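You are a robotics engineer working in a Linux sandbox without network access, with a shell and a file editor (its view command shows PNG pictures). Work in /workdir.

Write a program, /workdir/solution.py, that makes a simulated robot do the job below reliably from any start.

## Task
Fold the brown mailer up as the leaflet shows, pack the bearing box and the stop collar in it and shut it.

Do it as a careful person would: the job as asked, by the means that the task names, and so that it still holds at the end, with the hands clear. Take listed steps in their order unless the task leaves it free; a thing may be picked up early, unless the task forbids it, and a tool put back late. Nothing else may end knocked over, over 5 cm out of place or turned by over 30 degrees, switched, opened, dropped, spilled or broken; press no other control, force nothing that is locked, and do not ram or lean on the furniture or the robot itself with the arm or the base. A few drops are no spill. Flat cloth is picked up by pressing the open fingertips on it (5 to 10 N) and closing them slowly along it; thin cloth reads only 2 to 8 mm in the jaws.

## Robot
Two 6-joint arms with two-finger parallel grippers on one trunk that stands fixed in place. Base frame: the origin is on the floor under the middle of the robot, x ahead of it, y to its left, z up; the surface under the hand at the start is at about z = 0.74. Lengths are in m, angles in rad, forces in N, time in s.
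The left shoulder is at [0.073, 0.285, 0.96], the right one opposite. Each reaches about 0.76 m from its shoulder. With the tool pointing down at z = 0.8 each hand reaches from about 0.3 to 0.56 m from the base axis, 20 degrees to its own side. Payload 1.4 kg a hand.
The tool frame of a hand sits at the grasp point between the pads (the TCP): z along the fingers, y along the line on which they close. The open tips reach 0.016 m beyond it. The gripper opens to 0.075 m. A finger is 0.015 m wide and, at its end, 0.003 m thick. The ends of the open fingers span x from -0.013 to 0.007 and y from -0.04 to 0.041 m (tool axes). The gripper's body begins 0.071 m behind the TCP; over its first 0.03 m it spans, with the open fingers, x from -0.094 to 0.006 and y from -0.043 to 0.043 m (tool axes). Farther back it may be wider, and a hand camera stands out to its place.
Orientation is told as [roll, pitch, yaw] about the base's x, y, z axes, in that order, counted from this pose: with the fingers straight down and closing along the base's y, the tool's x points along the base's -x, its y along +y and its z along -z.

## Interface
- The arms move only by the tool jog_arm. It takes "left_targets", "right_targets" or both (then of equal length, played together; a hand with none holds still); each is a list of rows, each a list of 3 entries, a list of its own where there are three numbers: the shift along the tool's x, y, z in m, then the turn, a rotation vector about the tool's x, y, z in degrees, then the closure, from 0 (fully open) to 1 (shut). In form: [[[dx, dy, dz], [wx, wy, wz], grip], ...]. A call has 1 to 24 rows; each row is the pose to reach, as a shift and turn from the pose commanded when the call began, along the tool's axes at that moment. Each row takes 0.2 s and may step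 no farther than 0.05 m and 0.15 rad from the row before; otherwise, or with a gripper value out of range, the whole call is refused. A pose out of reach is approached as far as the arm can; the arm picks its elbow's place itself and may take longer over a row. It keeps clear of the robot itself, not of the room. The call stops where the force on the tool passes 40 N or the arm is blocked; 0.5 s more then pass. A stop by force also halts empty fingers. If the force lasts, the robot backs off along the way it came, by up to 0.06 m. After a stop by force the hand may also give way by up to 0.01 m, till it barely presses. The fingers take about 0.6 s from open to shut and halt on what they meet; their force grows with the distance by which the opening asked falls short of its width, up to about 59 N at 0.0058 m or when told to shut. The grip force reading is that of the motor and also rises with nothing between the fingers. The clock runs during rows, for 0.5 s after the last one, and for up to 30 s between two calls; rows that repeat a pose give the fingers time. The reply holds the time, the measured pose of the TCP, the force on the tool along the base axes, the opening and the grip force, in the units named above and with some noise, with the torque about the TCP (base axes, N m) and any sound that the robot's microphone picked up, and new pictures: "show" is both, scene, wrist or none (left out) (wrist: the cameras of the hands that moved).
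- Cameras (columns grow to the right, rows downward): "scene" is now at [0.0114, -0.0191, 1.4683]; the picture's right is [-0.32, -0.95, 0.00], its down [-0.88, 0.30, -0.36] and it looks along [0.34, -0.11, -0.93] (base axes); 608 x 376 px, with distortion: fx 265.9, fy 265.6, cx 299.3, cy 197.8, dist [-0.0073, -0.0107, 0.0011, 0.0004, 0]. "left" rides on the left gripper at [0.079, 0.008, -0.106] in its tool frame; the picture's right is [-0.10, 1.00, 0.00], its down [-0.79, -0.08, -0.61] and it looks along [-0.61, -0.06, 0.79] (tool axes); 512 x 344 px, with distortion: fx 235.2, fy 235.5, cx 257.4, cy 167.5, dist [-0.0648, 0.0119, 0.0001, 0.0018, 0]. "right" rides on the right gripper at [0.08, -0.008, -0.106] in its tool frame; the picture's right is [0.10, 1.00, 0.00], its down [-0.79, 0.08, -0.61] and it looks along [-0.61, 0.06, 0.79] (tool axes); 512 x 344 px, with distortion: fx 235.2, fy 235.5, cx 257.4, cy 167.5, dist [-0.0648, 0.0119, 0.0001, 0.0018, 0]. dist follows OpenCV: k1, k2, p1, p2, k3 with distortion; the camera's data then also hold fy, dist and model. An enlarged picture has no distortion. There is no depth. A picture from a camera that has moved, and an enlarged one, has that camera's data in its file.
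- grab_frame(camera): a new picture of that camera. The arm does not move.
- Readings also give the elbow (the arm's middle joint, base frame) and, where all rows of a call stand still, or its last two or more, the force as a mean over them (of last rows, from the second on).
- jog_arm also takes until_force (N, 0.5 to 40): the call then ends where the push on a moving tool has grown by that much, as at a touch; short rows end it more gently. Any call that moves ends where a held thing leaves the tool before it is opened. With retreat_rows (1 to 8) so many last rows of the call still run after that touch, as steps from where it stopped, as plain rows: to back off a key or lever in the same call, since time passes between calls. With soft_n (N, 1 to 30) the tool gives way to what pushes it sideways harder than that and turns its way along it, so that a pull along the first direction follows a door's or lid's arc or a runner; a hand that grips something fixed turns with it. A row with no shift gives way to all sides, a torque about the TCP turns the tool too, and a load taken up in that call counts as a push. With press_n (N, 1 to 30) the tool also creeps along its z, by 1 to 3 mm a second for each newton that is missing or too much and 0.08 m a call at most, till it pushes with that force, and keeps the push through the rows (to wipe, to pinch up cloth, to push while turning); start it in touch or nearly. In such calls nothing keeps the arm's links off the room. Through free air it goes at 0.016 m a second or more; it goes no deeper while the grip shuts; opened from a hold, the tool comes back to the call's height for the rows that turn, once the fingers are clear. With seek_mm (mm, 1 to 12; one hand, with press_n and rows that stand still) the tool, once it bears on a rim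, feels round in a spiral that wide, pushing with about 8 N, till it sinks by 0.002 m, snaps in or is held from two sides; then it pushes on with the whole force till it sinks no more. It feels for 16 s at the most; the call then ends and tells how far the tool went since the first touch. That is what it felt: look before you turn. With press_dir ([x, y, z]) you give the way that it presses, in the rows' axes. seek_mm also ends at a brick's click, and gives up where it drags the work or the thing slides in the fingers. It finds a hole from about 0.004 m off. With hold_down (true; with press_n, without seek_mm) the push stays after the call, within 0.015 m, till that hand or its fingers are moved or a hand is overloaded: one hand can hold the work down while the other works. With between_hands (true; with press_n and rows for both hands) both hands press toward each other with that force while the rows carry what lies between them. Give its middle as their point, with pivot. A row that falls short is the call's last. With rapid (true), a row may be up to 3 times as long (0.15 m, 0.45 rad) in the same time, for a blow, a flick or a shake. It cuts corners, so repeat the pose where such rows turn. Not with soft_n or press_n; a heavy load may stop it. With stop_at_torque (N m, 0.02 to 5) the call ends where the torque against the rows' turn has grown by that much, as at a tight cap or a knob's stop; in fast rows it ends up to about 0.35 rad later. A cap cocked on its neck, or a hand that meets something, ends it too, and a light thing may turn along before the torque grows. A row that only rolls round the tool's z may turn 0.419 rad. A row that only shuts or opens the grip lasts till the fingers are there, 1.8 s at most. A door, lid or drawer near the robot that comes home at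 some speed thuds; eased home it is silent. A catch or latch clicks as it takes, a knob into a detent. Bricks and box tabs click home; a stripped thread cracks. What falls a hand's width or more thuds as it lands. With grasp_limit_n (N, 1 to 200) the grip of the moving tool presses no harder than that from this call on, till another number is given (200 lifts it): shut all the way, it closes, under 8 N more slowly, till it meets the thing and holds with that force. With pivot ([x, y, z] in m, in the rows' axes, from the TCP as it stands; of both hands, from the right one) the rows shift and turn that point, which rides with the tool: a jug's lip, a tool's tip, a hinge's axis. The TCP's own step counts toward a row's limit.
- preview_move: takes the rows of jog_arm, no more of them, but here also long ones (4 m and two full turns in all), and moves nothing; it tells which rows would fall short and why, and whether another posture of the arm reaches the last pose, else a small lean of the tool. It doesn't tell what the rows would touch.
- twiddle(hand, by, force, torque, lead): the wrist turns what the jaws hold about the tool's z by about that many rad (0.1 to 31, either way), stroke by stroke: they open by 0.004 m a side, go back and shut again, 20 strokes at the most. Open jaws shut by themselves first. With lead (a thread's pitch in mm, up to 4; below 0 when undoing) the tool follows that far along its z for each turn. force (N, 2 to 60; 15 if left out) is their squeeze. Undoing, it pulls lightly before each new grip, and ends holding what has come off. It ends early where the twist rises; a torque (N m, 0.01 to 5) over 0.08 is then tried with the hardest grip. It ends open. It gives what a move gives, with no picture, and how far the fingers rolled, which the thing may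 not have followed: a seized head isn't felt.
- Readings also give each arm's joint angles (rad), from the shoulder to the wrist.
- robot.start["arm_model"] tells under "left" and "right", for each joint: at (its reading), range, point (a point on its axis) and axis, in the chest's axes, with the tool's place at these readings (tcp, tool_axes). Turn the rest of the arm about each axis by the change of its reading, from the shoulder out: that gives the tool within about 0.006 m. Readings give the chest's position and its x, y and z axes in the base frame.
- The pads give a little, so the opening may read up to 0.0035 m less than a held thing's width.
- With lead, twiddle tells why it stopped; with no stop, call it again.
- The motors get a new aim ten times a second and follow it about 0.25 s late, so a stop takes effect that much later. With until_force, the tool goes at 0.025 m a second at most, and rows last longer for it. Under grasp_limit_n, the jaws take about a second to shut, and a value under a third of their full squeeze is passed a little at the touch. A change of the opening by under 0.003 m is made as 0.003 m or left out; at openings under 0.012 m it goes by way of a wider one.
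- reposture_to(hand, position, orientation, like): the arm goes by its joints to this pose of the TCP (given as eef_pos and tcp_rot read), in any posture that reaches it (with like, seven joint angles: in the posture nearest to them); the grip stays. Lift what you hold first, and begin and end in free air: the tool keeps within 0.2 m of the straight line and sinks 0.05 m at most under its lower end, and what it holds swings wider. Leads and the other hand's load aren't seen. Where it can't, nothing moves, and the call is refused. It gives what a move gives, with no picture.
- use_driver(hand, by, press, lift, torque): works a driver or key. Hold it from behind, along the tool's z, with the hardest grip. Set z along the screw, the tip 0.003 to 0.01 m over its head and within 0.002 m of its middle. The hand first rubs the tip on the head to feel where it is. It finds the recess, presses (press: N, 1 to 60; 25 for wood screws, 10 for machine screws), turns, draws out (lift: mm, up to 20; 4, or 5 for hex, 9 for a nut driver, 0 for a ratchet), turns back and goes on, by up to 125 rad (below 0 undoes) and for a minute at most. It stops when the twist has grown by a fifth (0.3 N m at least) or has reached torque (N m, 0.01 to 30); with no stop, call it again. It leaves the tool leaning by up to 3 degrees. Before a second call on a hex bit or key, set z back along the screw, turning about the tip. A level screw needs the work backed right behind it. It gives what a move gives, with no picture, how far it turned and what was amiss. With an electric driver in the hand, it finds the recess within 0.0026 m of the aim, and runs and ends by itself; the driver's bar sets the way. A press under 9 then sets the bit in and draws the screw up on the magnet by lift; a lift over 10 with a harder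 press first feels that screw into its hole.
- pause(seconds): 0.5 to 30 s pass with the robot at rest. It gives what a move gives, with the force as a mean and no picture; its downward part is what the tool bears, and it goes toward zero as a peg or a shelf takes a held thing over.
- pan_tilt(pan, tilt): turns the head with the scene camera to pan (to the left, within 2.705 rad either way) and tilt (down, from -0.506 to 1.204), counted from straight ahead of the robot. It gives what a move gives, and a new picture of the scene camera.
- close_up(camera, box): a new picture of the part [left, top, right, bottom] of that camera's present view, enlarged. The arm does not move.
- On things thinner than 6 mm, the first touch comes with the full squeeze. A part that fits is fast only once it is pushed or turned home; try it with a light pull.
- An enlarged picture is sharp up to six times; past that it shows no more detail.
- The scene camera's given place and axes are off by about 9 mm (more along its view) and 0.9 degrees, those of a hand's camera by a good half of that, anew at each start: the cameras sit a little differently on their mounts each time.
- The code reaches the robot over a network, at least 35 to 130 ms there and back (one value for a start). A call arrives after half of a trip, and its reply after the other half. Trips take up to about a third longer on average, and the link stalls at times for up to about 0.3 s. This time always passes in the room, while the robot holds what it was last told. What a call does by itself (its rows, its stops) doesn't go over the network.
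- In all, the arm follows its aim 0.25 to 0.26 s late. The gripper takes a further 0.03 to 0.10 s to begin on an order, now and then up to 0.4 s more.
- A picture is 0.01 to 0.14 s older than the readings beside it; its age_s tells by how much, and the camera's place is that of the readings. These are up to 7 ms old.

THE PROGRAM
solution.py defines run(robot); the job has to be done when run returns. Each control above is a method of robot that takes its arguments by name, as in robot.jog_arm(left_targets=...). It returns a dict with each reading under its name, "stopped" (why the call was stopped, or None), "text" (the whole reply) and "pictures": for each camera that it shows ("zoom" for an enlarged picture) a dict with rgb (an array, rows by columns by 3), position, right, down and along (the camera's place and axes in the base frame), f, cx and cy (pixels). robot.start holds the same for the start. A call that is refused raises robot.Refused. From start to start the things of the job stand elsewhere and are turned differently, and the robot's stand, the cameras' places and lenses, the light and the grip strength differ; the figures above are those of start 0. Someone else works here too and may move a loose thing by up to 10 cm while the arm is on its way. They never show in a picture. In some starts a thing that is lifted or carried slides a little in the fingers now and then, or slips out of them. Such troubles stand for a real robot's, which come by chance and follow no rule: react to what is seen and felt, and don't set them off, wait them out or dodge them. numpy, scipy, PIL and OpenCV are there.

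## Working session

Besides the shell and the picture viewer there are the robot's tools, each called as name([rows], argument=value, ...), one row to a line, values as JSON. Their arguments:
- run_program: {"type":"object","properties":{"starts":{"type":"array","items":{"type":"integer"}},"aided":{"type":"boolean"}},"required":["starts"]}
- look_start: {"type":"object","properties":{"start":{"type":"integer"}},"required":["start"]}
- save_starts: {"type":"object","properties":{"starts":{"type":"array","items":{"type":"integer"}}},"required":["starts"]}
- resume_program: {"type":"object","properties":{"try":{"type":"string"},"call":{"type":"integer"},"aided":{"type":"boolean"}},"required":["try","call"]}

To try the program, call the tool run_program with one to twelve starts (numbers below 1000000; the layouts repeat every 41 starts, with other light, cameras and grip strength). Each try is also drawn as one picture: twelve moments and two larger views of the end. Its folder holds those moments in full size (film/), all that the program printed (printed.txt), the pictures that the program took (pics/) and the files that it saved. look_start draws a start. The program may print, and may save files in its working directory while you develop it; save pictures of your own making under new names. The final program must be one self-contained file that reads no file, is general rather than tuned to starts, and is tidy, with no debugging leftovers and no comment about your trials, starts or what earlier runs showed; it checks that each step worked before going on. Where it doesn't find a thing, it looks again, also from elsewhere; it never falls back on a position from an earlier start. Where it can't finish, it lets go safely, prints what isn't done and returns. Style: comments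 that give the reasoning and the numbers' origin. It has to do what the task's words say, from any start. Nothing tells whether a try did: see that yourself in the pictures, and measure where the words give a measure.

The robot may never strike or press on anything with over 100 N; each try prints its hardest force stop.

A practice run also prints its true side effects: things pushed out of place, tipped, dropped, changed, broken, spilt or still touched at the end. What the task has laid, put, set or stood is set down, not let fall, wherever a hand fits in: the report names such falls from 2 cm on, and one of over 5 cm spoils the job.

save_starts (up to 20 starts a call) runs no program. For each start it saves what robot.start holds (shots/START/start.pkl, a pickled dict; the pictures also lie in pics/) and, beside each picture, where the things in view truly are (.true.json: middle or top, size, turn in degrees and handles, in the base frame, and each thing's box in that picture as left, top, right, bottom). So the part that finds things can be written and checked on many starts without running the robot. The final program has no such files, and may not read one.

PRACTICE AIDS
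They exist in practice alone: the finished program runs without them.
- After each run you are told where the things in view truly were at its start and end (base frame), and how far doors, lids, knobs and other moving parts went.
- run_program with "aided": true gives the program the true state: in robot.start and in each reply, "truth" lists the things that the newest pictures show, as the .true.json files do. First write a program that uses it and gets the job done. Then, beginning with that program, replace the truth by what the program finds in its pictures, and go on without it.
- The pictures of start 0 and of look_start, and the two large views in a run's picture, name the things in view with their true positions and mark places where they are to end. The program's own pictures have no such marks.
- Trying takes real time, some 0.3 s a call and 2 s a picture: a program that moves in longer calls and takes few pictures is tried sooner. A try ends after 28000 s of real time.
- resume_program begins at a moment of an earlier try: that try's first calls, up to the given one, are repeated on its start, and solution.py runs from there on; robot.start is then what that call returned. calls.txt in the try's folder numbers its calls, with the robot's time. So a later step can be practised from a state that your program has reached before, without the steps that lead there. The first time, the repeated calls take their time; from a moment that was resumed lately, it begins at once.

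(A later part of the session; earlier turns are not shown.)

```bash
cd /workdir; cat src/h_fold.py src/j_move.py
```

```text
from g_job import *  #DEV


class Folder(Job):
    def on(self, name, x, y, z=0, **angles):
        """A point of a panel's flat outline in the mailer frame, and the way that folds the panel."""
        T = panel_poses({**self.angles, **{n.replace('_', ' '): a for n, a in angles.items()}})[name]
        return apply(T, (x, y, z)), T[:3, 2]

    def bend(self, hand, path, start, end, force, most, stride=14):
        rig, angles = self.rig, np.arange(start - 20, end + 20.0)
        track, reached = np.array([path(a).point for a in angles]), start
        for _ in range(30):
            way = path(min(reached + stride, end + 4))
            rig.go({hand: way.but(force=force * way.force)}, step=14, settle=1)
            tip = rig.point(hand)
            reached = angles[np.linalg.norm(track - tip, axis=1).argmin()]
            self.st(f'bend {reached:.0f} f{force:.1f}', hand)
            force = max(force + 0.14 * (way.point - tip) @ way.force, 0)
            if reached >= end - 3 or force > most:
                break
        return reached

    def ease(self, hand, path, start, end):
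        self.rig.go({hand: [path(a).but(force=0) for a in np.linspace(start, end, 7)[1:]]}, step=14)

    def crease(self, hand, s):
        rig, force, first = self.rig, 7, None
        for _ in range(10):
            _, y, z = self.tip(hand)
            fold = angle(z, s * y - WALL_Y)
            push = turn(2, self.place[2]) @ unit(vec(0, -s * sin(fold), cos(fold)) - 0.5 * UP)
            rig.go({hand: rig.here(hand, force * push)}, step=6, settle=2)
            _, y, z = self.tip(hand)
            fold = angle(z, s * y - WALL_Y)
            first = first or fold
            self.st(f'crease {force:.0f} {fold:.1f} {fold + (141 - first) / 2:.1f}', hand)
            if fold + (141 - first) / 2 > 156:
                break
            force = min(max(force + 2, 9 - rig.load(hand) @ push) if fold < first + 9 else force + 2, 36)
        return push

    def behind_lid(self, hand, lid=4):
        def path(fold):
            x, y, *lean, drag = between(
                fold + lid - 4, (0, 15, 35, 60, 80, 100, 112, 124, 135, 137),
                (68, 68, 68, 68, 68, 68, 64, 54, 42, 42), (186, 186, 186, 186, 186, 186, 186, 150, 106, 106),
                (60, 70, 72, 68, 58, 46, 40, 30, 24, 24), (-10, -10, -10, 0, 8, 14, 10, 12, 16, 16),
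                (0, 0, 0, 0, 0, 0, 10, 35, 62, 62), (0, 0, 0, 0.4, 0.4, 0.4, 0.6, 0.6, 0.6, 0))
            point, push = self.on('lid', x, y, -4, back=fold, lid=lid)
            return self.way(hand, point, lean, 0, 0, unit(push - drag * vec(0, cos(fold), sin(fold))))
        return path

    def lift_back(self, hand):
        rig, other, path = self.rig, OTHER[hand], self.behind_lid(hand)
        self.peel(hand, (134.5, 186), 0, 32, 25)
        rig.go({hand: self.way(hand, (160, 186, 70), (50, -10, 0))})
        self.hold(other, (20, -14), (30, -16, 90), 0, 24)
        rig.go({hand: [self.way(hand, (x, 186, z), (lean, -10, 0), 0, 0, (-push, 0, 0.7 * push)) for x, z, lean, push in
                       ((150, 20, 55, 0), (145, 2, 55, 0), (118, 2, 55, 0), (92, 3, 57, 1.5), (66, 8, 60, 2))]}, step=15)
        self.st('under', hand)
        reached = self.bend(hand, path, 8, 100, 2, 6)
        self.ease(hand, path, reached, 34)
        self.let_go(other, (130, -20, 110))
        self.let_go(hand, (110, 0, 10))
        self.angles.update({'back': 44, hand + ' wing': 20})

    def astride_front(self, hand, x):
        def path(fold):
            lean = np.interp(fold, (20, 60, 110, 160), (28, 32, 25, 15))
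            edge, push = self.on('front', x, -119, -CARD / 2, front=fold)
            along = vec(0, sin(lean), -cos(lean)) if fold < 90 - lean else vec(0, cos(fold), -sin(fold))
            width = np.interp(fold, (90, 120), (50, 30))
            return self.way(hand, edge + 11 * along, (np.interp(fold, (10, 50), (5, 18)), -lean, 90), width, 1, push)
        return path

    def lift_front(self, hand):
        rig, other, path = self.rig, OTHER[hand], self.astride_front(hand, 55)
        if self.angles.get('front', 0) < 9:
            self.peel(hand, (55, -119), -90, 33, -18)
        rig.go({hand: self.way(hand, (55, -135, 70), (5, -28, 90), 50, 1)})
        self.hold(other, (55, -2), (28, 0, 90), 55, 28)
        rig.go({hand: [self.way(hand, p, (5, -28, 90), 50, 1) for p in ((55, -130, 3), (55, -116, 3))]}, step=25)
        self.st('under', hand)
        reached = self.bend(hand, path, 8, 76, 3, 9)
        self.ease(hand, path, reached, 20)
        self.let_go(other, (110, 0, 90))
        self.let_go(hand, (0, -20, 70))
        self.angles['front'] = 35

    def fold_back(self, hand):
        rig, other, path = self.rig, OTHER[hand], self.behind_lid(hand)
        self.hold(other, (168, 0), (40, 0, 90), OPENING, 30)
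        rig.go({hand: [self.way(hand, (180, 40, 110), (40, -10, 40)), self.way(hand, (160, 165, 70), (66, -25, 0)),
                       path(36).but(force=0)]})
        self.bend(hand, path, 44, 134, 0.5, 6, 12)
        self.crease(hand, 1)
        rig.go({hand: rig.here(hand, -20 * UP)}, step=12, settle=1)
        self.st('pinned', hand)

        def under_tuck(fold, x=58):
            point, closing = self.on('tuck', x, 255, 16, back=161, lid=-fold)
            return self.way(other, point, between(fold, (15, 58), (70, 64), (-13, -38), (0, -35)), 0, 0, -closing)
        self.let_go(other, (20, 0, 45))
        self.st('let go', hand)
        rig.go({other: [under_tuck(-3, 170).but(force=0), under_tuck(-3).but(force=0)]})
        self.st('under')
        reached = self.bend(other, under_tuck, -3, 60, 1.5, 7)
        self.st('opened')
        self.ease(other, under_tuck, reached, 15)
        self.let_go(other, (110, -10, 10))
        self.hold(other, (168, 0), (40, 0, 90), OPENING, 30, height=90)
        rig.go({hand: rig.here(hand, -4 * UP)}, step=8)
        self.angles['lid'] = -25
        self.ease(hand, self.behind_lid(hand, -26), 152, 82)
        self.let_go(hand, (100, -5, 10))
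        self.let_go(other, (30, -10, 60))
        self.angles.update({'back': 92, 'left back ear': -38, 'right back ear': -38})

    def fold_front(self, hand):
        rig, other, path = self.rig, OTHER[hand], self.astride_front(hand, -35)
        self.hold(other, (168, 0), (40, 0, 90), OPENING, 30, height=90)
        rig.go({hand: [path(20).but(force=0).raised(70), path(20).but(force=0)]}, step=25)
        self.bend(hand, path, 30, 138, 1, 8)
        push = self.crease(hand, -1)
        rig.go({hand: rig.here(hand, 5 * push)}, step=8)
        self.ease(hand, path, 136, 78)
        self.let_go(hand)
        self.let_go(other)
        self.angles.update({'front': 92, 'left front ear': -38, 'right front ear': -38})

    def ear(self, hand, wall):
        s, knots = (-1 if wall == 'front' else 1), (0, 30, 60, 90, 120, 145, 165)
        leans = (((53, 48, 42, 40, 38, 35, 35), (-22, -26, -24, -12, -3, 4, 6), (-25, -35, -50, -65, -72, -75, -75)) if s < 0 else
                 ((58, 58, 57, 50, 40, 30, 22), (-12, -12, -13, -20, -30, -37, -39), (-12, -10, -15, -30, -45, -58, -68)))

        def path(fold, x=130, z=-4):
            y, lift = between(fold, knots, (70, 72, 80, 86, 80, 74, 70), (0.4, 0.7, 0.5, 0, 0, 0, 0))
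            point, push = self.on(f'right {wall} ear', x, y * s, z, **{f'right_{wall}_ear': fold})
            return self.way(hand, point, between(fold, knots, *leans), 0, 0, unit(push + (s < 0) * lift * UP))
        self.rig.go({hand: [self.way(hand, point, between(0, knots, *leans)) 
                            for point in ((205, 40 * s, 45), (180, 112 * s, 22), (110, 112 * s, 17))]})
        self.rig.go({hand: [path(-62, 122).but(force=0), path(-15).but(force=path(-15).force)]}, step=15)
        self.st('behind', hand)
        reached = self.bend(hand, path, -15, 155 if s < 0 else 164, 1.5, 4, stride=24)
        left = min(reached - 20, 75)
        self.ease(hand, path, reached, left)
        self.rig.go({hand: [path(left, 135, -16).but(force=0), path(left, 135, -30).but(force=0).raised(70)]}, step=25)
        self.angles[f'{hand} {wall} ear'] = 85 if reached > 145 else 10
        self.st('free', hand)

    def stand_wall(self, hand, wall):
        """Takes a wall by one of its ears and tips it in until the ear stands on the base.

        Folding the ears leaves the walls leaning out by up to 8 degrees, and a crease's friction
        keeps them so. The ears' top edges are then too high for the side walls to roll over."""
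        rig, s = self.rig, (-1 if wall == 'front' else 1)
        start, bent = 80, np.clip(self.angles[f'{hand} {wall} ear'], 70, 95)

        def astride(fold, down=0):
            point, _ = self.on(f'right {wall} ear', 120, 99 * s, **{wall: fold, f'right_{wall}_ear': bent})
            lean = (28 if s > 0 else 6) + s * (fold - 90)
            return self.way(hand, point, attitude_of(turn(0, lean) @ attitude(0, 0, s * (90 - bent))), 34, 0, -down * UP)
        above = astride(start).but(astride(start).point - 55 * astride(start).pose[:3, 2])
        rig.go({hand: above})
        rig.go({hand: astride(start)}, step=15, settle=1)
        rig.gripping.add(hand)
        rig.go({hand: astride(start)}, settle=4, grasp_limit_n=15)
        self.st('ear held', hand)
        rig.go({hand: [astride(88, 2), astride(97, 4)]}, step=5, settle=2)
        self.st('stood', hand)
        rig.gripping.discard(hand)
        rig.go({hand: rig.here(hand)}, settle=3, grasp_limit_n=200)
        rig.go({hand: above}, step=25)
        self.angles[wall] = 90

    def stand_walls(self, hand):
        for wall in ('back', 'front'):
            self.stand_wall(hand, wall)

    def astride(self, hand, point, tilt, lean, width, force=(0, 0, 0)):
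        """The jaws across a side wall, tilted outward and leant toward the front; point is the inner tip."""
        return self.way(hand, point, attitude_of(turn(1, tilt) @ turn(0, lean) @ attitude(0, 0, 0)), width, 1, force)

    def raising(self, hand):
        def path(fold):
            curl, tilt, depth, lean, width = between(fold, (0, 20, 45, 95), (10, 24, 24, 24), (52, 52, 50, 42), (8, 10, 13, 22),
                                                     (8, 12, 18, 20), (0, 0, 0, 56))
            edge, push = self.on('right inner', 223, -8, -CARD / 2 - 2, right_outer=fold, right_top=curl / 3, right_inner=2 * curl / 3)
            slope = max(fold + curl, 90 - tilt)
            return self.astride(hand, edge - depth * vec(cos(slope), 0, sin(slope)), tilt, lean, width, push)
        return path

    def rolling(self, hand):
        def path(curl):
            outer, inner, tilt, y, lean, back = between(
                curl, (25, 60, 90, 120, 150, 180), (96, 98, 92, 90, 90, 90), (16, 38, 52, 66, 78, 90), (42, 36, 25, 14, 5, 0),
                (-8, -14, -20, -20, -20, -20), (20, 23, 26, 26, 26, 26), (108, 100, 96, 96, 95.5, 95))
            point, push = self.on('right inner', 201, y, -CARD / 2 - 1, right_outer=outer, right_top=curl - inner, right_inner=inner)
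            return self.astride(hand, point, tilt, lean, min((back - point[0]) / cos(tilt), OPENING), push)
        return path

    def catch_side(self, hand):
        """Takes a side wall that has sprung open again between the jaws and stands it up."""
        rig, start = self.rig, self.angles[f'{hand} outer']

        def path(fold, out=0):
            point, push = self.on('right outer', SIDE_X + 42, -20, -3 - out, right_outer=fold)
            tilt = 112 - fold
            return self.astride(hand, point - 62 * vec(cos(tilt), 0, -sin(tilt)), tilt, 22, 62, push)
        outside = path(start, 8).but(force=0)
        rig.go({hand: outside.but(outside.point - 70 * outside.pose[:3, 2])})
        self.hold(OTHER[hand], (35, 6), (26, -6, 88), 0, 22, height=100)
        rig.go({hand: outside}, step=20)
        self.bend(hand, path, start, 92, 1, 5)

    def raise_side(self, hand):
        rig, other = self.rig, OTHER[hand]
        self.peel(hand, (226, -28), 0, 32, 24, 68)
        outside = self.astride(hand, (238, -8, 2), 52, 8, 0)
        rig.go({hand: outside.raised(60)})
        self.hold(other, (35, 6), (26, -6, 88), 0, 22, height=100)
        rig.go({hand: [outside.raised(15), outside, self.astride(hand, (211, -8, 2), 52, 8, 0)]}, step=20)
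        self.st('under', hand)
        self.bend(hand, self.raising(hand), 0, 95, 1.2, 5)

    def roll_side(self, hand, start):
        self.rig.clicks = 0
        self.bend(hand, self.rolling(hand), start, 128, 1.5, 9)
        self.rig.go({hand: [self.astride(hand, (66, -18, 30), 5, 24, 31, (1.5, 0, -2)),
                            self.astride(hand, (68, -16, 9), 0, 22, 30, (1.5, 0, -2))]}, step=8, settle=1)
        self.st('low', hand)

    def seat(self, hand):
        rig = self.rig

        def across(z, width=14):
            return self.way(hand, (90, -16, z), attitude_of(turn(0, 22) @ attitude(0, 0, 0)), width)
        rig.gripping.add(hand)
        for squeeze in (30, 45):
            rig.go({hand: across(10, 11)}, step=6, settle=5, grasp_limit_n=squeeze)
            self.st(f'shut {squeeze}', hand)
            if rig.width(hand) < 11.5:
                break
        rig.gripping.discard(hand)
        rig.go({hand: across(10)}, settle=3)
        rig.go({hand: across(26)}, settle=1, step=10)
        rig.gripping.add(hand)
        rig.go({hand: across(26)}, settle=5, grasp_limit_n=6)
        press, top = unit(0.6 * rig.way[hand].pose[:3, 2] - UP), rig.point(hand)[2]
        for force in (12, 19, 26, 33):
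            rig.go({hand: rig.here(hand, force * press, 0)}, step=6, settle=2)
            self.st(f'push {force} clicks {rig.clicks}', hand)
            if rig.point(hand)[2] < top - 8:
                break
        here = rig.here(hand)
        rig.go({hand: here}, step=6)
        rig.gripping.discard(hand)
        rig.go({hand: here.but(width=30)}, settle=2, grasp_limit_n=200)
        self.let_go(hand, (0, -30, 90))

    def press_home(self, hand):
        rig = self.rig
        if self.angles[f'{hand} outer'] < 75:
            self.side_wall(hand)
        elif self.tries:
            way = self.astride(hand, (72, -16, 10), 0, 22, 32)
            rig.go({hand: way.but(way.point - 85 * way.pose[:3, 2])})
            rig.go({hand: way}, step=15, settle=1)
            self.seat(hand)
        self.touch(hand, self.way(hand, (89, -10, 67), (0, -8, 90)), 35)
        for force in (25, 34):
            rig.go({hand: rig.here(hand, -force * UP)}, step=8, settle=2)
            self.st(f'top clicks {rig.clicks}', hand)
            if rig.clicks >= 2:
                break
        self.let_go(hand)

    def ear_in(self, hand, wall):
        self.hold(OTHER[hand], (176, -10), (36, 0, 90), 72, 31, height=60)
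        self.ear(hand, wall)
        self.let_go(OTHER[hand], (50, 0, 80))

    def side_wall(self, hand):
        sprung = self.angles.get(f'{hand} outer', 0) > 30
        if sprung:
            if self.angles.get(f'{OTHER[hand]} outer', 0) < 30:
                self.stand_walls(OTHER[hand])
            self.catch_side(hand)
        else:
            self.raise_side(hand)
        self.roll_side(hand, 85 if sprung else 25)
        self.seat(hand)
        self.let_go(OTHER[hand], (20, -10, 100))
        self.angles.update({f'{hand} {name}': 90 for name in ('outer', 'top', 'inner', 'back ear', 'front ear')}, back=89, front=89)
from i_shut import *  #DEV


# ---------------------------------------------------------------- placing the mailer

def find_grips():
    """Spots where a fingertip catches the blank's edge: (x, y, inward, leeway, panel that must lie flat)."""
    half = [(146, -63, 135, 50, 'front'), (146, 63, 225, 50, 'back'), (83, 231, 216, 50, 'back'),
            (227, 0, 180, 15, None)]
    grips = half + [(-x, y, 180 - inward, leeway, panel) for x, y, inward, leeway, panel in half]
    grips.append((0, -114, 90, 40, 'front'))

    def faces(a, b):
        return abs(wrap(angle(b[1] - a[1], b[0] - a[0]) - a[2])) < a[3]
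    # Two tips hold the blank if each lies where the other pushes; 230 mm leave room for both hands.
    return [(a, b) for a in grips for b in grips if faces(a, b) and faces(b, a) and np.hypot(a[0] - b[0], a[1] - b[1]) > 230]


GRIPS = find_grips()
MIDDLE = vec(0, 65, 0)      # of the flat blank's area
LOW = 34                    # what stays higher than this passes well over the goods


def upright(hand, point):
    """A shut hand at a point of the bench, leaning just a little for reach or off the shelf."""
    away = point[:2] - (60, 300 * SIDE[hand])
    lean = np.interp(np.linalg.norm(away), (400, 500), (0, -12)) * unit(away)
    lean[0] += np.interp(point[0], (200, 260), (12, 0))
    return Way(np.r_[point, 0, 0, 0, -lean[1], lean[0], -60 * SIDE[hand] + 0.4 * angle(away[1], away[0]), 0, 0])


def remoteness(places, goal):
    """How far the blank has yet to go, in mm; a degree moves the fingertips by about 2.5 mm."""
    shift = apply(on_table(places), MIDDLE) - apply(on_table(goal), MIDDLE)
    return np.linalg.norm(shift, axis=-1) + 2.5 * abs(wrap(places[..., 2] - goal[2]))


def low_card(place, angles):
    return [ring for ring in footprint(place, angles) if ring[:, 2].min() < TABLE + LOW]


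def thinned(things, keys):
    """One of the things for each rounded key."""
    return things[np.unique(np.round(keys), axis=0, return_index=True)[1]]


class Script:
    """What a step takes up round the mailer: hand poses, card, and spots that need bench under them."""

    def __init__(self, job, step, angles):
        double, frame = copy(job), inverse(on_table(job.place))
        double.rig, double.angles = Rehearsal(job.rig), dict(angles)
        double.rest = double.locate = lambda *_: None
        getattr(double, step[0])(*step[1:])
        self.step, self.angles, self.poses = step, double.angles, {}
        for hand, ways in double.rig.noted.items():
            if ways:
                poses = frame @ np.array([way.pose for way in ways])
                self.poses[hand] = thinned(poses, np.hstack([poses[:, :3, 3] / 8, 12 * poses[:, :3, 0], 12 * poses[:, :3, 2]]))
        tips = apply(frame, [way.point for ways in double.rig.noted.values() for way in ways])
        self.feet = np.vstack([tips[tips[:, 2] < 8], RINGS['base']])
        self.card, self.before = apply(frame, np.vstack(footprint(job.place, angles))), angles
        hands = apply(np.vstack(list(self.poses.values())), hand_points(OPENING)).reshape(-1, 3)
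        hands = hands[np.hypot(hands[:, 0] / 2, hands[:, 1]) > 90]      # the rest is far from shelf and leaflet
        self.hands = thinned(hands, hands / 14)

    def room(self, rig, places, floor=-25):
        """Least clearance in mm with the mailer at each place. Places below floor are spared further tests."""
        if len(places) > 1000:
            return np.concatenate([self.room(rig, part, floor) for part in np.array_split(places, len(places) // 500)])
        tests = [lambda F, hand=hand: 3 * rig.arms[hand].margin(F[:, None] @ self.poses[hand]) for hand in self.poses]
        tests += [lambda F: rig.bench.margin(apply(F, self.feet)), lambda F: rig.bench.leaflet_gap(apply(F, self.card)),
                  lambda F: rig.gap(apply(F, self.hands))]
        tests += [lambda F, hand=hand: rig.gap(rig.arms[hand].wrist_motor(F[:, None] @ self.poses[hand])).min(-1)
                  for hand in self.poses]
        frames, room = on_table(places), np.full(len(places), np.inf)
        if self.step[0] == 'lift_front':    # the wrists lie side by side, and meet if the mailer is turned by 16 degrees
            room = 6 * (15 - abs(wrap(places[:, 2] - AHEAD)))
        for test in tests:
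            left = room > floor
            if left.any():
                room[left] = np.minimum(room[left], test(frames[left]).min(-1))
        return room

    def low_parts(self, place):
        """Outlines of all that comes near enough to the bench to brush one of the goods."""
        outlines, hand = low_card(place, self.before), np.vstack([hand_points(OPENING), *hand_solids(OPENING)[:8]])
        for points in apply(on_table(place) @ np.vstack(list(self.poses.values())), hand):
            low = points[points[:, 2] < TABLE + LOW, :2]
            if len(low):
                outlines.append(cv2.convexHull(low.astype(np.float32))[:, 0])
        return outlines


# Places worth trying. Near yaw -90 the steps that need both arms far out leave little leeway.
PLACES = block(range(290, 471, 10), range(-120, 121, 15), (-125, -115, -106, *range(-100, -79, 2), -74, -65, -55))
ROOMY = 22      # mm of clearance to plan with: slides end up to 5 mm off, and the mailer creeps


class Mover(Shutter):
    """Slides the mailer about: no one place on the bench lets the arms reach every fold."""

    def map_reach(self):
        """Notes where on the bench each hand can set an upright fingertip down."""
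        self.spots = Grid((100, -700), (720, 720), 20)
        points = np.column_stack([self.spots.points, np.full(len(self.spots.points), TABLE)])
        self.reach = {}
        for hand in SIDE:
            ways = [upright(hand, point) for point in points]
            room = np.minimum(*(self.rig.room(hand, np.array([way.raised(z).pose for way in ways]), 0) for z in (0, 60)))
            self.reach[hand] = np.minimum(room, self.rig.bench.margin(points)).reshape(self.spots.shape)

    def choose_place(self, scripts, near):
        """The place that serves the most of the coming steps: (place, its clearance, how many it serves)."""
        # The side flaps' ends must stay in reach there, or the mailer could not be slid on from it.
        ends = [self.spots.lookup(self.reach[hand], apply(on_table(PLACES), (-227 * s, 0, 0))) for hand, s in SIDE.items()]
        places = PLACES[np.minimum(*ends) >= min(20, np.minimum(*ends).max())]
        least, count = np.full(len(places), np.inf), 0
        for script in scripts:
            room = np.minimum(least, script.room(self.rig, places, -25 if count == 0 else 0))
            good = room >= (min(ROOMY, room.max()) if count == 0 else min(ROOMY, least.max()))
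            if not good.any():
                break
            places, least, count = places[good], room[good], count + 1
        best = np.argmax(np.minimum(least, 30) - 0.03 * remoteness(places, near))
        return places[best], least[best], count

    def plan_stroke(self, place, angles, goal, obstacles=()):
        """The slide that brings the mailer closest to goal: (places on the way, a grip for each hand)."""
        bench, start, end = self.rig.bench, apply(on_table(place), MIDDLE), apply(on_table(goal), MIDDLE)
        changes = np.array([(*(far * (end - start) + aside)[:2], share * wrap(goal[2] - place[2]))
                            for far in (1, 0.5, 0) for share in (1, 0.75, 0.5, 0.35, 0.2, 0.1, 0)
                            for aside in block((0, -25, 25, -60, 60), (0, -50, 50), (0,))])
        paths = vec(*start[:2], place[2]) + changes[:, None] * np.linspace(0, 1, 10)[:, None]
        paths[..., :2] = apply(on_table(paths), -MIDDLE)[..., :2]
        frames = on_table(paths)
        card = apply(frames, apply(inverse(on_table(place)), np.vstack(footprint(place, angles))))
        gap = bench.leaflet_gap(card).min(-1)
        for obstacle in obstacles:
            gap = np.minimum(gap, np.linalg.norm(card[..., :2] - obstacle[:2], axis=-1).min(-1) - 40)
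        support = bench.margin(apply(frames, MIDDLE))
        fine = ((gap >= np.minimum(gap[:, :1] - 2, 10)) & (support >= np.minimum(support[:, :1] - 4, 70))).all(1)
        best = (remoteness(place, goal), None)
        for grips in GRIPS:
            if all(abs(angles.get(grip[4], 0)) < 12 for grip in grips):
                left, right = (apply(frames, (*grip[:2], 0)) for grip in grips)
                room = np.minimum(self.spots.lookup(self.reach['left'], left), self.spots.lookup(self.reach['right'], right))
                room = np.minimum(room, left[..., 1] - right[..., 1] - 30).min(1)      # the arms must not cross
                cost = np.where(fine & (room > 10), remoteness(paths[:, -1], goal) - 0.05 * np.minimum(room, 40), np.inf)
                if cost.min() < best[0] - 4 * (best[1] is None):
                    best = (cost.min(), (paths[cost.argmin()], dict(zip(SIDE, grips))))
        return best[1]

    def plan_strokes(self, place, angles, goal):
        """All slides from place to goal, as far as any can be found."""
        strokes = []
        while len(strokes) < 8 and remoteness(place, goal) > 10 and (stroke := self.plan_stroke(place, angles, goal)):
            strokes.append(stroke)
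            place = stroke[0][-1]
        return strokes

    def slide(self, path, grips):
        """Two fingertips squeeze the blank between them with 3 N and take it along the path."""
        rig, frames = self.rig, on_table(path)

        def tips(k, back, z, squeeze=0, down=0, drag=None):
            ways = {}
            for hand, (x, y, inward, _, _) in grips.items():
                spot, across = vec(x, y, 0), vec(*grips[OTHER[hand]][:2], 0) - (x, y, 0)
                force = squeeze * frames[k, :3, :3] @ unit(across) - down * UP + (drag[hand] if drag else 0)
                point = apply(frames[k], spot - back * vec(cos(inward), sin(inward), 0) + z * UP)
                ways[hand] = upright(hand, point).but(force=force)
            return ways

        def go(*rows, **options):
            rig.go({hand: [row[hand] for row in rows] for hand in SIDE}, **options)
        go(tips(0, 14, 110 if self.angles else 60), tips(0, 14, 10))
        go(tips(0, 14, -1, 0, 2), tips(0, 0, -1, 4, 2), step=7, settle=1)
        self.st('in')
        # Joints and fingertips lose 1 to 3 N to friction: the least is added at once, the rest as the tips lag.
        tracks = {hand: apply(frames @ inverse(frames[0]), rig.point(hand)) * (1, 1, 0) for hand in SIDE}
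        drags = [{hand: 1.2 * unit(track[k] - track[k - 1] + 1e-6) for hand, track in tracks.items()} for k in range(len(path))]
        go(*(tips(k, 0, -1, 3, 2, drags[k]) for k in range(1, len(path))), step=12, settle=1)
        drag = drags[-1]
        for _ in range(5):
            lag = {hand: track[-1] - rig.point(hand) * (1, 1, 0) for hand, track in tracks.items()}
            line = unit(tracks['left'][-1] - tracks['right'][-1])
            slack = line * ((lag['left'] - lag['right']) @ line) / 2       # mere squeeze
            lag = {hand: lag[hand] - s * slack for hand, s in SIDE.items()}
            log('  lag', *(v[:2].round() for v in lag.values()))
            if max(map(np.linalg.norm, lag.values())) < 3:
                break
            drag = {hand: drag[hand] + 0.17 * lag[hand] for hand in SIDE}
            go(tips(-1, 0, -1, 3, 2, drag), step=6, settle=1)
        self.place = path[-1]
        self.st('slid')
        go(tips(-1, 0, 0), tips(-1, 10, 8), tips(-1, 14, 110 if self.angles else 60), step=20)

    def drag(self, goal):
        """Takes the tray to goal by its front wall."""
        rig, hand = self.rig, 'right' if self.place[1] + goal[1] < 60 else 'left'

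        def astride():
            return self.way(hand, (30, -WALL_Y, 42), (12, -3, 90), 40)
        rig.go({hand: astride().raised(60)})
        rig.go({hand: astride()}, step=15)
        rig.gripping.add(hand)
        rig.go({hand: astride()}, settle=4, grasp_limit_n=25)
        self.st('front wall', hand)
        pull = unit(np.r_[goal[:2] - self.place[:2], 0] + 1e-6)
        self.place = np.array(goal, float)
        rig.go({hand: astride().but(force=0.6 * pull)}, step=10, settle=2)
        self.st('dragged', hand)
        rig.gripping.discard(hand)
        rig.go({hand: rig.here(hand)}, settle=3, grasp_limit_n=200)
        self.let_go(hand, (10, 0, 70))
```

```bash
cd /workdir; cat src/b_arm.py src/f_rig.py
```

```text
from a_geom import *  #DEV


# ---------------------------------------------------------------- the arms

# Link lengths and joint ranges are those of robot.start["arm_model"].
JOINT_AXES = (2, 1, 1, 1, 0, 2)
LINKS = np.array([(20, 0, 0), (0, 0, 264), (-60, 0, 245), (0, 0, 74), (0, 0, 0), (44, 0, 166.3)])
JOINT_LOW = vec(-148, -88, 2, -88, -88, -118)
JOINT_HIGH = vec(148, 118, 175, 88, 88, 118)
TOOL_DOWN = np.diag([-1.0, 1.0, -1.0])     # roll, pitch and yaw count from here
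OPENING = 75.0
TIP = 16.0                                 # the fingertips lie this far beyond the TCP

# Give of the joints in rad per N m, measured by pressing on the bench: the motors'
# springs, which the readings show, and the gears behind them, which they do not.
MOTOR_GIVE = 1 / vec(80, 80, 80, 10, 10, 10)
GEAR_GIVE = vec(0.0005, 0.0005, 0.002, 0.01, 0.015, 0.02)

# What is calibrated for an arm, with its usual value and spread: six joint zeros,
# shift and tilt of the shoulder, shift and tilt of the hand camera on its mount.
ARM_USUAL = np.r_[0, 0.4, 0.4, 0, 0, 0, 2, 0, -1, 0, -0.8, 0, np.zeros(6)]
ARM_SPREAD = vec(0.7, 0.7, 0.8, 3.5, 1.7, 2.7, 3.5, 2.5, 2.5, 0.3, 0.4, 0.3, 4, 4, 4, 0.4, 0.4, 0.4)
# The tool is off by degrees but only by millimetres. So a joint's zero comes with the shift
# that keeps the tool in place in the usual posture: these are its levers, in mm a degree.
LEVERS = np.array([(0, 1, 4.7, 3.7, 0, 0), (-5.5, 0, 0, 0, 2.8, -0.8), (0, 4.2, 3, -0.8, 0, 0)])


class Arm:
    """Kinematics of one arm, and the link between its readings and its true pose."""

    def __init__(self, name):
        self.name = name
        self.shoulder = vec(60, 300 * SIDE[name], 960)
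        self.errors = ARM_USUAL.copy()

    def joints(self, reply):
        """The six real joints out of the seven that are read, the same way round on both arms."""
        j, s = np.degrees(reply[self.name + '_joint angles']), -SIDE[self.name]
        return vec(s * j[0], j[1], j[3], j[4], s * (j[5] - 90), s * j[6])

    def chain(self, q):
        """Tool pose, and a point on each joint's axis with that axis."""
        p, R, points, axes = self.shoulder, np.eye(3), [], []
        for axis, joint, link in zip(JOINT_AXES, q, LINKS):
            points.append(p)
            axes.append(R[:, axis])
            R = R @ turn(axis, joint)
            p = p + R @ link
        return pose(R, p), np.array(points), np.array(axes)

    def solve(self, T):
        """Joint angles for tool poses (one or many), and the degrees left to the nearest limit."""
        R = T[..., :3, :3]
        x, y, z = np.moveaxis(T[..., :3, 3] - R @ LINKS[5] - self.shoulder, -1, 0)
        swing = angle(y, x)
        c, s = cos(swing)[..., None], sin(swing)[..., None]
        ahead, aside = c * R[..., 0, :] + s * R[..., 1, :], c * R[..., 1, :] - s * R[..., 0, :]
        pitch = angle(ahead[..., 2], R[..., 2, 2]) % 360
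        out = np.hypot(x, y) - LINKS[0, 0] - LINKS[3, 2] * sin(pitch)
        up = z - LINKS[3, 2] * cos(pitch)
        a, b = LINKS[1, 2], np.linalg.norm(LINKS[2])
        stretch = (out ** 2 + up ** 2 - a ** 2 - b ** 2) / (2 * a * b)
        bend = np.degrees(np.arccos(np.clip(stretch, -1, 1)))
        lean = angle(out, up) - angle(b * sin(bend), a + b * cos(bend))
        elbow = bend + angle(-LINKS[2, 0], LINKS[2, 2])
        q = np.stack([swing, lean, elbow, wrap(pitch - lean - elbow),
                      np.degrees(np.arcsin(np.clip(-aside[..., 2], -1, 1))), angle(aside[..., 0], aside[..., 1])], -1)
        # A straight elbow is a limit too. It comes so suddenly that it is counted in mm, 3 to the degree.
        straight = (a + b - 3 - np.hypot(out, up)) / 3
        return q, np.minimum(np.minimum(q - JOINT_LOW, JOINT_HIGH - q).min(-1), straight)

    def mounting(self, errors):
        return pose(p=self.shoulder) @ nudge(errors[6:12]) @ pose(p=-self.shoulder)

    def torques(self, q, point, force):
        _, points, axes = self.chain(q)
        return np.cross(axes, point - points) @ force / 1000

    def true_pose(self, q, errors=None, load=None, at=TIP * UP):
        """Where the tool truly is at the readings q, with the force load on its point at."""
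        errors = self.errors if errors is None else errors
        if load is not None:
            q = q + np.degrees(GEAR_GIVE * self.torques(q, apply(self.chain(q)[0], at), load))
        return self.mounting(errors) @ self.chain(q + errors[:6])[0]

    def margin(self, T):
        q, left = self.solve(inverse(self.mounting(self.errors)) @ T)
        q = q - self.errors[:6]
        return np.minimum(left, np.minimum(q - JOINT_LOW, JOINT_HIGH - q).min(-1))

    def aim(self, T, point=None, force=None):
        """The pose to command so that the tool truly stands at T and pushes with force at point."""
        q = self.solve(inverse(self.mounting(self.errors)) @ T)[0]
        if force is not None:
            q = q + np.degrees((MOTOR_GIVE + GEAR_GIVE) * self.torques(q, point, force))
        return self.chain(q - self.errors[:6])[0]

    def wrist_motor(self, T):
        """Points round the motor that sticks out 97 mm from the wrist, square to the last link."""
        q = self.solve(T)[0]
        swing, pitch = q[..., 0], q[..., 1:4].sum(-1)
        axis = np.stack([cos(swing) * cos(pitch), sin(swing) * cos(pitch), -sin(pitch)], -1)
        return (apply(T, -LINKS[5]) - 70 * axis)[..., None, :] + 24 * block((-1, 1), (-1, 1), (-1, 1))

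    def solids(self, q, width):
        """Hand and links as convex point sets in the base frame, a little oversize."""
        T, points, _ = self.chain(q + self.errors[:6])
        parts = [apply(T, part) for part in hand_solids(width)]
        for a, b, r in ((1, 2, 55), (2, 3, 50), (3, 4, 42)):
            cube = block((-r, r), (-r, r), (-r, r))
            parts.append(np.vstack([points[a] + cube, points[b] + cube]))
        return [apply(self.mounting(self.errors), part) for part in parts]


def hand_solids(width):
    """Fingers, rail, body and camera in tool axes, measured in pictures of the hand."""
    parts = []
    for s in (1, -1):
        # sections of a finger: height, its back edge and its thickness; the front edge is straight
        cuts = [block((back, 6), (s * width / 2, s * (width / 2 + thick)), (z,))
                for z, back, thick in ((16, -6, 2.5), (0, -21, 5.5), (-14, -32, 7.5), (-50, -62, 26), (-64, -94, 26))]
        parts += [np.vstack(pair) for pair in zip(cuts, cuts[1:])]
    return parts + [block((-94, 6), (-46, 46), (-87, -62)), block((-74, -14), (-30, 30), (-190, -87)),
                    block((-14, 70), (-12, 12), (-133, -113)), block((62, 100), (-25, 25), (-135, -95))]


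@lru_cache
def hand_points(width):
    """Corners of the hand's parts and of the wrist, and points between them, for clearance tests."""
    solids = hand_solids(width)
    parts = [solids[3], *solids[7:], block((-42, 42), (-42, 42), (-42, 42)) - LINKS[5]]
    return np.unique(np.vstack([((part[:, None] + part[None]) / 2).reshape(-1, 3) for part in parts]), axis=0)


SHELF = block((-200, 168), (-450, 450), (895, 922))     # the plate that carries the arms
BODY = block((-200, 164), (-440, 440), (0, 925))        # what the robot keeps its hands out of, by preview_move
from e_bench import *  #DEV
import pickle  #DEV


# ---------------------------------------------------------------- moving and looking

# Moves are written in a frame that lies on the bench, mostly the mailer's. AHEAD is the
# frame of a mailer that squarely faces the robot: x to the robot's right, y away from it.
AHEAD = -90.0
UPRIGHT = turn(2, -AHEAD) @ TOOL_DOWN      # fingers down, closing along x, camera toward -y


def attitude(lean_x, lean_y, roll):
    """An upright hand, rolled about the vertical and then leant over toward +x and +y."""
    return rot((-lean_y, lean_x, 0)) @ turn(2, roll) @ UPRIGHT


def attitude_of(R):
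    back = -R[:, 2]
    lean = back[:2] * np.degrees(np.arccos(np.clip(back[2], -1, 1))) / (np.linalg.norm(back[:2]) + 1e-9)
    camera = rot((-lean[1], lean[0], 0)).T @ R[:, 0]
    return vec(*lean, np.degrees(np.arctan2(camera[0], -camera[1])))


class Way:
    """A waypoint in the base frame, kept as numbers that may be interpolated.

    point is where the tip of one finger's pad (finger = 1 or -1, along the tool's y) or the
    middle between both tips (0) is to be, and force is what it is to exert there."""

    def __init__(self, numbers):
        self.numbers = numbers
        self.point, self.force = numbers[0:3], numbers[3:6]
        self.width, self.offset = numbers[9], vec(0, numbers[10], TIP)
        R = turn(2, AHEAD) @ attitude(*numbers[6:9])
        self.pose = pose(R, self.point - R @ self.offset)

    @staticmethod
    def at(place, point, lean, width=0, finger=0, force=(0, 0, 0)):
        """From a point, lean (x, y, roll) and force given in the frame at place."""
        frame, extra = on_table(place), wrap(place[2] - AHEAD)
        lean = turn(2, extra) @ vec(*lean) + extra * UP
        return Way(np.r_[apply(frame, point), frame[:3, :3] @ force, lean, width, finger * width / 2])

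    @staticmethod
    def of(T, width, side=0, force=(0, 0, 0)):
        """From a pose of the tool in the base frame, with the point side mm along the tool's y."""
        return Way(np.r_[apply(T, (0, side, TIP)), force, attitude_of(turn(2, -AHEAD) @ T[:3, :3]), width, side])

    def turned(self, by):
        """Turned about its point by a rotation vector in the base frame."""
        numbers = self.numbers.copy()
        numbers[6:9] = attitude_of(turn(2, -AHEAD) @ rot(by) @ self.pose[:3, :3])
        return Way(numbers)

    def raised(self, height):
        return self.but(self.point + height * UP)

    def toward(self, other, share):
        return Way(self.numbers + share * (other.numbers - self.numbers))

    def but(self, point=None, force=None, width=None):
        numbers = self.numbers.copy()
        for part, value in ((slice(0, 3), point), (slice(3, 6), force)):
            if value is not None:
                numbers[part] = value
        if width is not None:
            numbers[9:] = width, numbers[10] * width / max(self.width, 1e-6)
        return Way(numbers)


class Rig:
    """The robot, with moves through true waypoints and pictures with true poses."""

    def __init__(self, robot):
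        self.robot, self.reply = robot, robot.start
        self.arms = {hand: Arm(hand) for hand in SIDE}
        self.calibration = Calibration(self.arms)
        self.commanded, self.way = {}, {}
        self.gripping, self.unsure, self.resting = set(), set(), set()
        self.overview = self.bench = None
        self.clicks, self.gains = 0, {}
        self.calls, self.truth = 0, {}  #DEV
        for hand in SIDE:
            self.take_pose(hand)

    def call(self, name, **arguments):
        self.calls += 1  #DEV
        try:
            reply = getattr(self.robot, name)(**arguments)
        except self.robot.Refused as refusal:
            for hand in SIDE:
                self.take_pose(hand)
                self.unsure.add(hand)
            raise Missed(f'{name} was refused: {refusal}') from refusal
        if 'left_joint angles' in reply:
            self.reply = reply
        self.clicks += sum(line.count('click') for line in reply['text'].splitlines() if line.startswith('heard'))
        self.note(name, reply)  #DEV
        return reply

    def joints(self, hand):
        return self.arms[hand].joints(self.reply)

    def width(self, hand):
        return 1000 * self.reply[hand + '_grip_width']

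    def load(self, hand):
        """Force on the tool along the base axes."""
        return np.array(self.reply.get(hand + '_mean force', self.reply[hand + '_contact_force']), float)

    def tool(self, hand):
        return self.arms[hand].true_pose(self.joints(hand), load=self.load(hand), at=self.way[hand].offset)

    def here(self, hand, force=(0, 0, 0), side=None):
        """A waypoint where the hand has truly come to rest: its force is then the only one."""
        way = self.way[hand]
        return Way.of(self.tool(hand), way.width, way.offset[1] if side is None else side, force)

    def point(self, hand):
        """Where the point of the present waypoint has truly got to."""
        return apply(self.tool(hand), self.way[hand].offset)

    def take_pose(self, hand):
        """Goes on from where the arm stands, as the robot does after a stop."""
        T, old = self.arms[hand].true_pose(self.joints(hand)), self.way.get(hand)
        self.commanded[hand] = self.arms[hand].chain(self.joints(hand))[0]
        self.way[hand] = Way.of(T, old.width, old.offset[1]) if old else Way.of(T, self.width(hand))

    def aim(self, hand, way):
        return self.arms[hand].aim(way.pose, way.point, way.force)

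    def go(self, paths, step=45, settle=0, **options):
        """Plays {hand: waypoints} together, step mm in each row of 0.2 s."""
        paths = {hand: path if isinstance(path, list) else [path] for hand, path in paths.items()}
        rows, now = [], {hand: self.way[hand] for hand in paths}
        for i in range(max(map(len, paths.values()))):
            goal = {hand: path[min(i, len(path) - 1)] for hand, path in paths.items()}
            count = 1
            for hand in paths:
                before = self.aim(hand, now[hand]) if rows else self.commanded[hand]
                change = as_nudge(inverse(before) @ self.aim(hand, goal[hand]))
                # 8 degrees keep a row within the 0.15 rad that it may turn
                count = max(count, np.linalg.norm(change[:3]) / step, np.linalg.norm(change[3:]) / 8)
                if goal[hand].force.any():      # the jaws act sooner than the arm, so in touch they go slowly
                    count = max(count, abs(goal[hand].width - now[hand].width) / 4)
            count = int(np.ceil(count - 0.01))
            rows += [{hand: now[hand].toward(goal[hand], (k + 1) / count) for hand in paths} for k in range(count)]
            now = goal
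        self.play(rows + rows[-1:] * settle, **options)

    def play(self, rows, **options):
        """Sends rows of waypoints, split where one would step too far, 24 to a call."""
        hands, steps = list(rows[0]), []
        self.resting -= set(hands)
        before = {hand: self.commanded[hand] for hand in hands}
        for row in rows:
            change = {hand: as_nudge(inverse(before[hand]) @ self.aim(hand, row[hand])) for hand in hands}
            count = int(max(max(np.linalg.norm(c[:3]) / 49, np.linalg.norm(c[3:]) / 8.5) for c in change.values())) + 1
            steps += [(row, {hand: before[hand] @ nudge(change[hand] * (k + 1) / count) for hand in hands})
                      for k in range(count)]
            before = steps[-1][1]
        self.check(rows)  #DEV
        for first in range(0, len(steps), 24):
            chunk, targets = steps[first:first + 24], {}
            for hand in hands:
                shifts = [as_nudge(inverse(self.commanded[hand]) @ poses[hand]) for _, poses in chunk]
                targets[hand + '_targets'] = [
                    [(shift[:3] / 1000).tolist(), shift[3:].tolist(),
                     1.0 if hand in self.gripping else float(np.clip(1 - row[hand].width / OPENING, 0, 1))]
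                    for shift, (row, _) in zip(shifts, chunk)]
                self.way[hand], self.commanded[hand] = chunk[-1][0][hand], chunk[-1][1][hand]
            reply = self.call('jog_arm', **targets, **options)
            short = [hand for hand in hands if f'{hand} hand out of reach' in reply['text']]
            if reply['stopped'] or short:
                for hand in SIDE if reply['stopped'] else short:
                    self.take_pose(hand)
                    self.unsure.add(hand)
                raise Missed(reply['stopped'] or 'a pose was out of reach')

    def confirm(self, hand):
        """An arm settles for a moment after a stop, so its aim is known anew only by an absolute move."""
        T = self.commanded[hand]
        try:
            self.call('reposture_to', hand=hand, position=(T[:3, 3] / 1000).tolist(),
                      orientation=Rotation.from_matrix(T[:3, :3] @ TOOL_DOWN).as_euler('xyz').tolist(),
                      like=list(self.reply[hand + '_joint angles']))
            self.unsure.discard(hand)
        except Missed:
            pass

    def gap(self, points):
        """How far points stay from the robot's body and from the leaflet."""
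        return np.minimum(box_gap(points, BODY), self.bench.leaflet_gap(points))

    def room(self, hand, poses, width=OPENING):
        """Clearance of the hand in each pose from shelf, leaflet and joint limits (3 mm to the degree)."""
        arm = self.arms[hand]
        points = np.concatenate([apply(poses, hand_points(width)), arm.wrist_motor(poses)], -2)
        return np.minimum(self.gap(points).min(-1), 3 * arm.margin(poses))

    def room_along(self, hand, ways):
        return self.room(hand, np.array([way.pose for way in ways])).min()

    def picture(self, data, hand=None):
        """A picture with its true pose and the robot's own parts marked."""
        camera = hand or 'scene'
        if camera not in self.gains:    # taken from its first view, which is a whole one
            self.gains[camera] = white_balance(data['rgb'])
        picture = Picture(data, self.gains[camera])
        picture.arm = self.arms.get(hand)
        if hand:
            picture.joints = self.joints(hand)
            picture.mount = inverse(picture.arm.chain(picture.joints)[0]) @ picture.told
        picture.pose = self.calibration.camera(picture)
        solids = [SHELF]
        for name, arm in self.arms.items():
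            solids += arm.solids(self.joints(name), self.width(name))
        picture.hide(solids, 6 if hand else int(picture.focal[0] / 130))
        self.pictures = getattr(self, 'pictures', [])[-3:] + [picture]  #DEV
        return picture

    def hand_picture(self, hand):
        return self.picture(self.call('grab_frame', camera=hand)['pictures'][hand], hand)

    def scene_picture(self):
        """The head looks straight ahead and as far down as it can, and is never moved again."""
        self.overview = self.picture(self.call('pan_tilt', pan=0.0, tilt=1.2)['pictures']['scene'])
        return self.overview

    def close_up(self, points):
        """An enlarged part of the scene camera's view that holds these points."""
        pixels = self.overview.project(points)
        middle, half = (pixels.max(0) + pixels.min(0)) / 2, (pixels.max(0) - pixels.min(0)) / 2 + 6
        size = vec(*self.overview.size[::-1]) - 1
        half = np.minimum(max(half / size) * size, size / 2)
        middle = np.clip(middle, half, size - half)
        box = [int(round(v)) for v in (*(middle - half), *(middle + half))]
        return self.picture(self.call('close_up', camera='scene', box=box)['pictures']['zoom'])
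    #DEV<
    def note(self, name, reply):
        for t in reply.get('truth') or []: self.truth[t['name'].replace('brown mailer ','')]=t
        self.fresh=[t['name'].replace('brown mailer ','') for t in reply.get('truth') or []]
        if reply.get('stopped'): log('STOP',self.calls,reply['stopped'])
        for line in reply['text'].splitlines():
            if line and not line.startswith(('t:','left_','right_','chest','head','truth','{','[')) and not any(k in line for k in('stops so far','stopped in row','picture','joints allow','taken','cx and cy')) and len(line)<400: log('  >',self.calls,line)
    def check(self, rows):
        for hand in rows[0]:
            m=min(self.arms[hand].margin(r[hand].pose) for r in rows)
            if m<2: log('REACH',self.calls+1,hand,round(m,1),*[self.arms[hand].solve(r[hand].pose)[0].round() for r in rows if self.arms[hand].margin(r[hand].pose)==m][:1])
        import sys; sys.path.insert(0,'/workdir'); from plan import handpts,cKDTree
        worst={}
        for r in rows:
            W={**self.way,**r}; P={h:apply(W[h].pose,handpts(int(round(W[h].width/5)*5))) for h in SIDE}
            d={'hands':cKDTree(P['left'][::2]).query(P['right'][::2],distance_upper_bound=40)[0].min()-8}
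            for h in r:
                far=np.linalg.norm(P[h]-apply(W[h].pose,TIP*UP),axis=1)>55
                d['table '+h]=P[h][far,2].min()-TABLE+5; d['body '+h]=box_gap(P[h],BODY).min()+8
            for k,v in d.items(): worst[k]=min(worst.get(k,99),v)
        bad={k:round(v) for k,v in worst.items() if v<14}
        if bad: log('NEAR',self.calls+1,bad)
    #DEV>


class Rehearsal(Rig):
    """Stands in for the rig and only notes where a step would take the hands."""

    def __init__(self, rig):
        self.way, self.noted = dict(rig.way), {hand: [] for hand in SIDE}
        self.gripping, self.clicks = set(), 0

    def go(self, paths, **_):
        for hand, path in paths.items():
            self.noted[hand] += path if isinstance(path, list) else [path]
            self.way[hand] = self.noted[hand][-1]

    def play(self, rows, **_):
        for row in rows:
            self.go(row)

    def tool(self, hand):
        return self.way[hand].pose

    def width(self, hand):
        return self.way[hand].width

    def load(self, hand):
        return -self.way[hand].force
```

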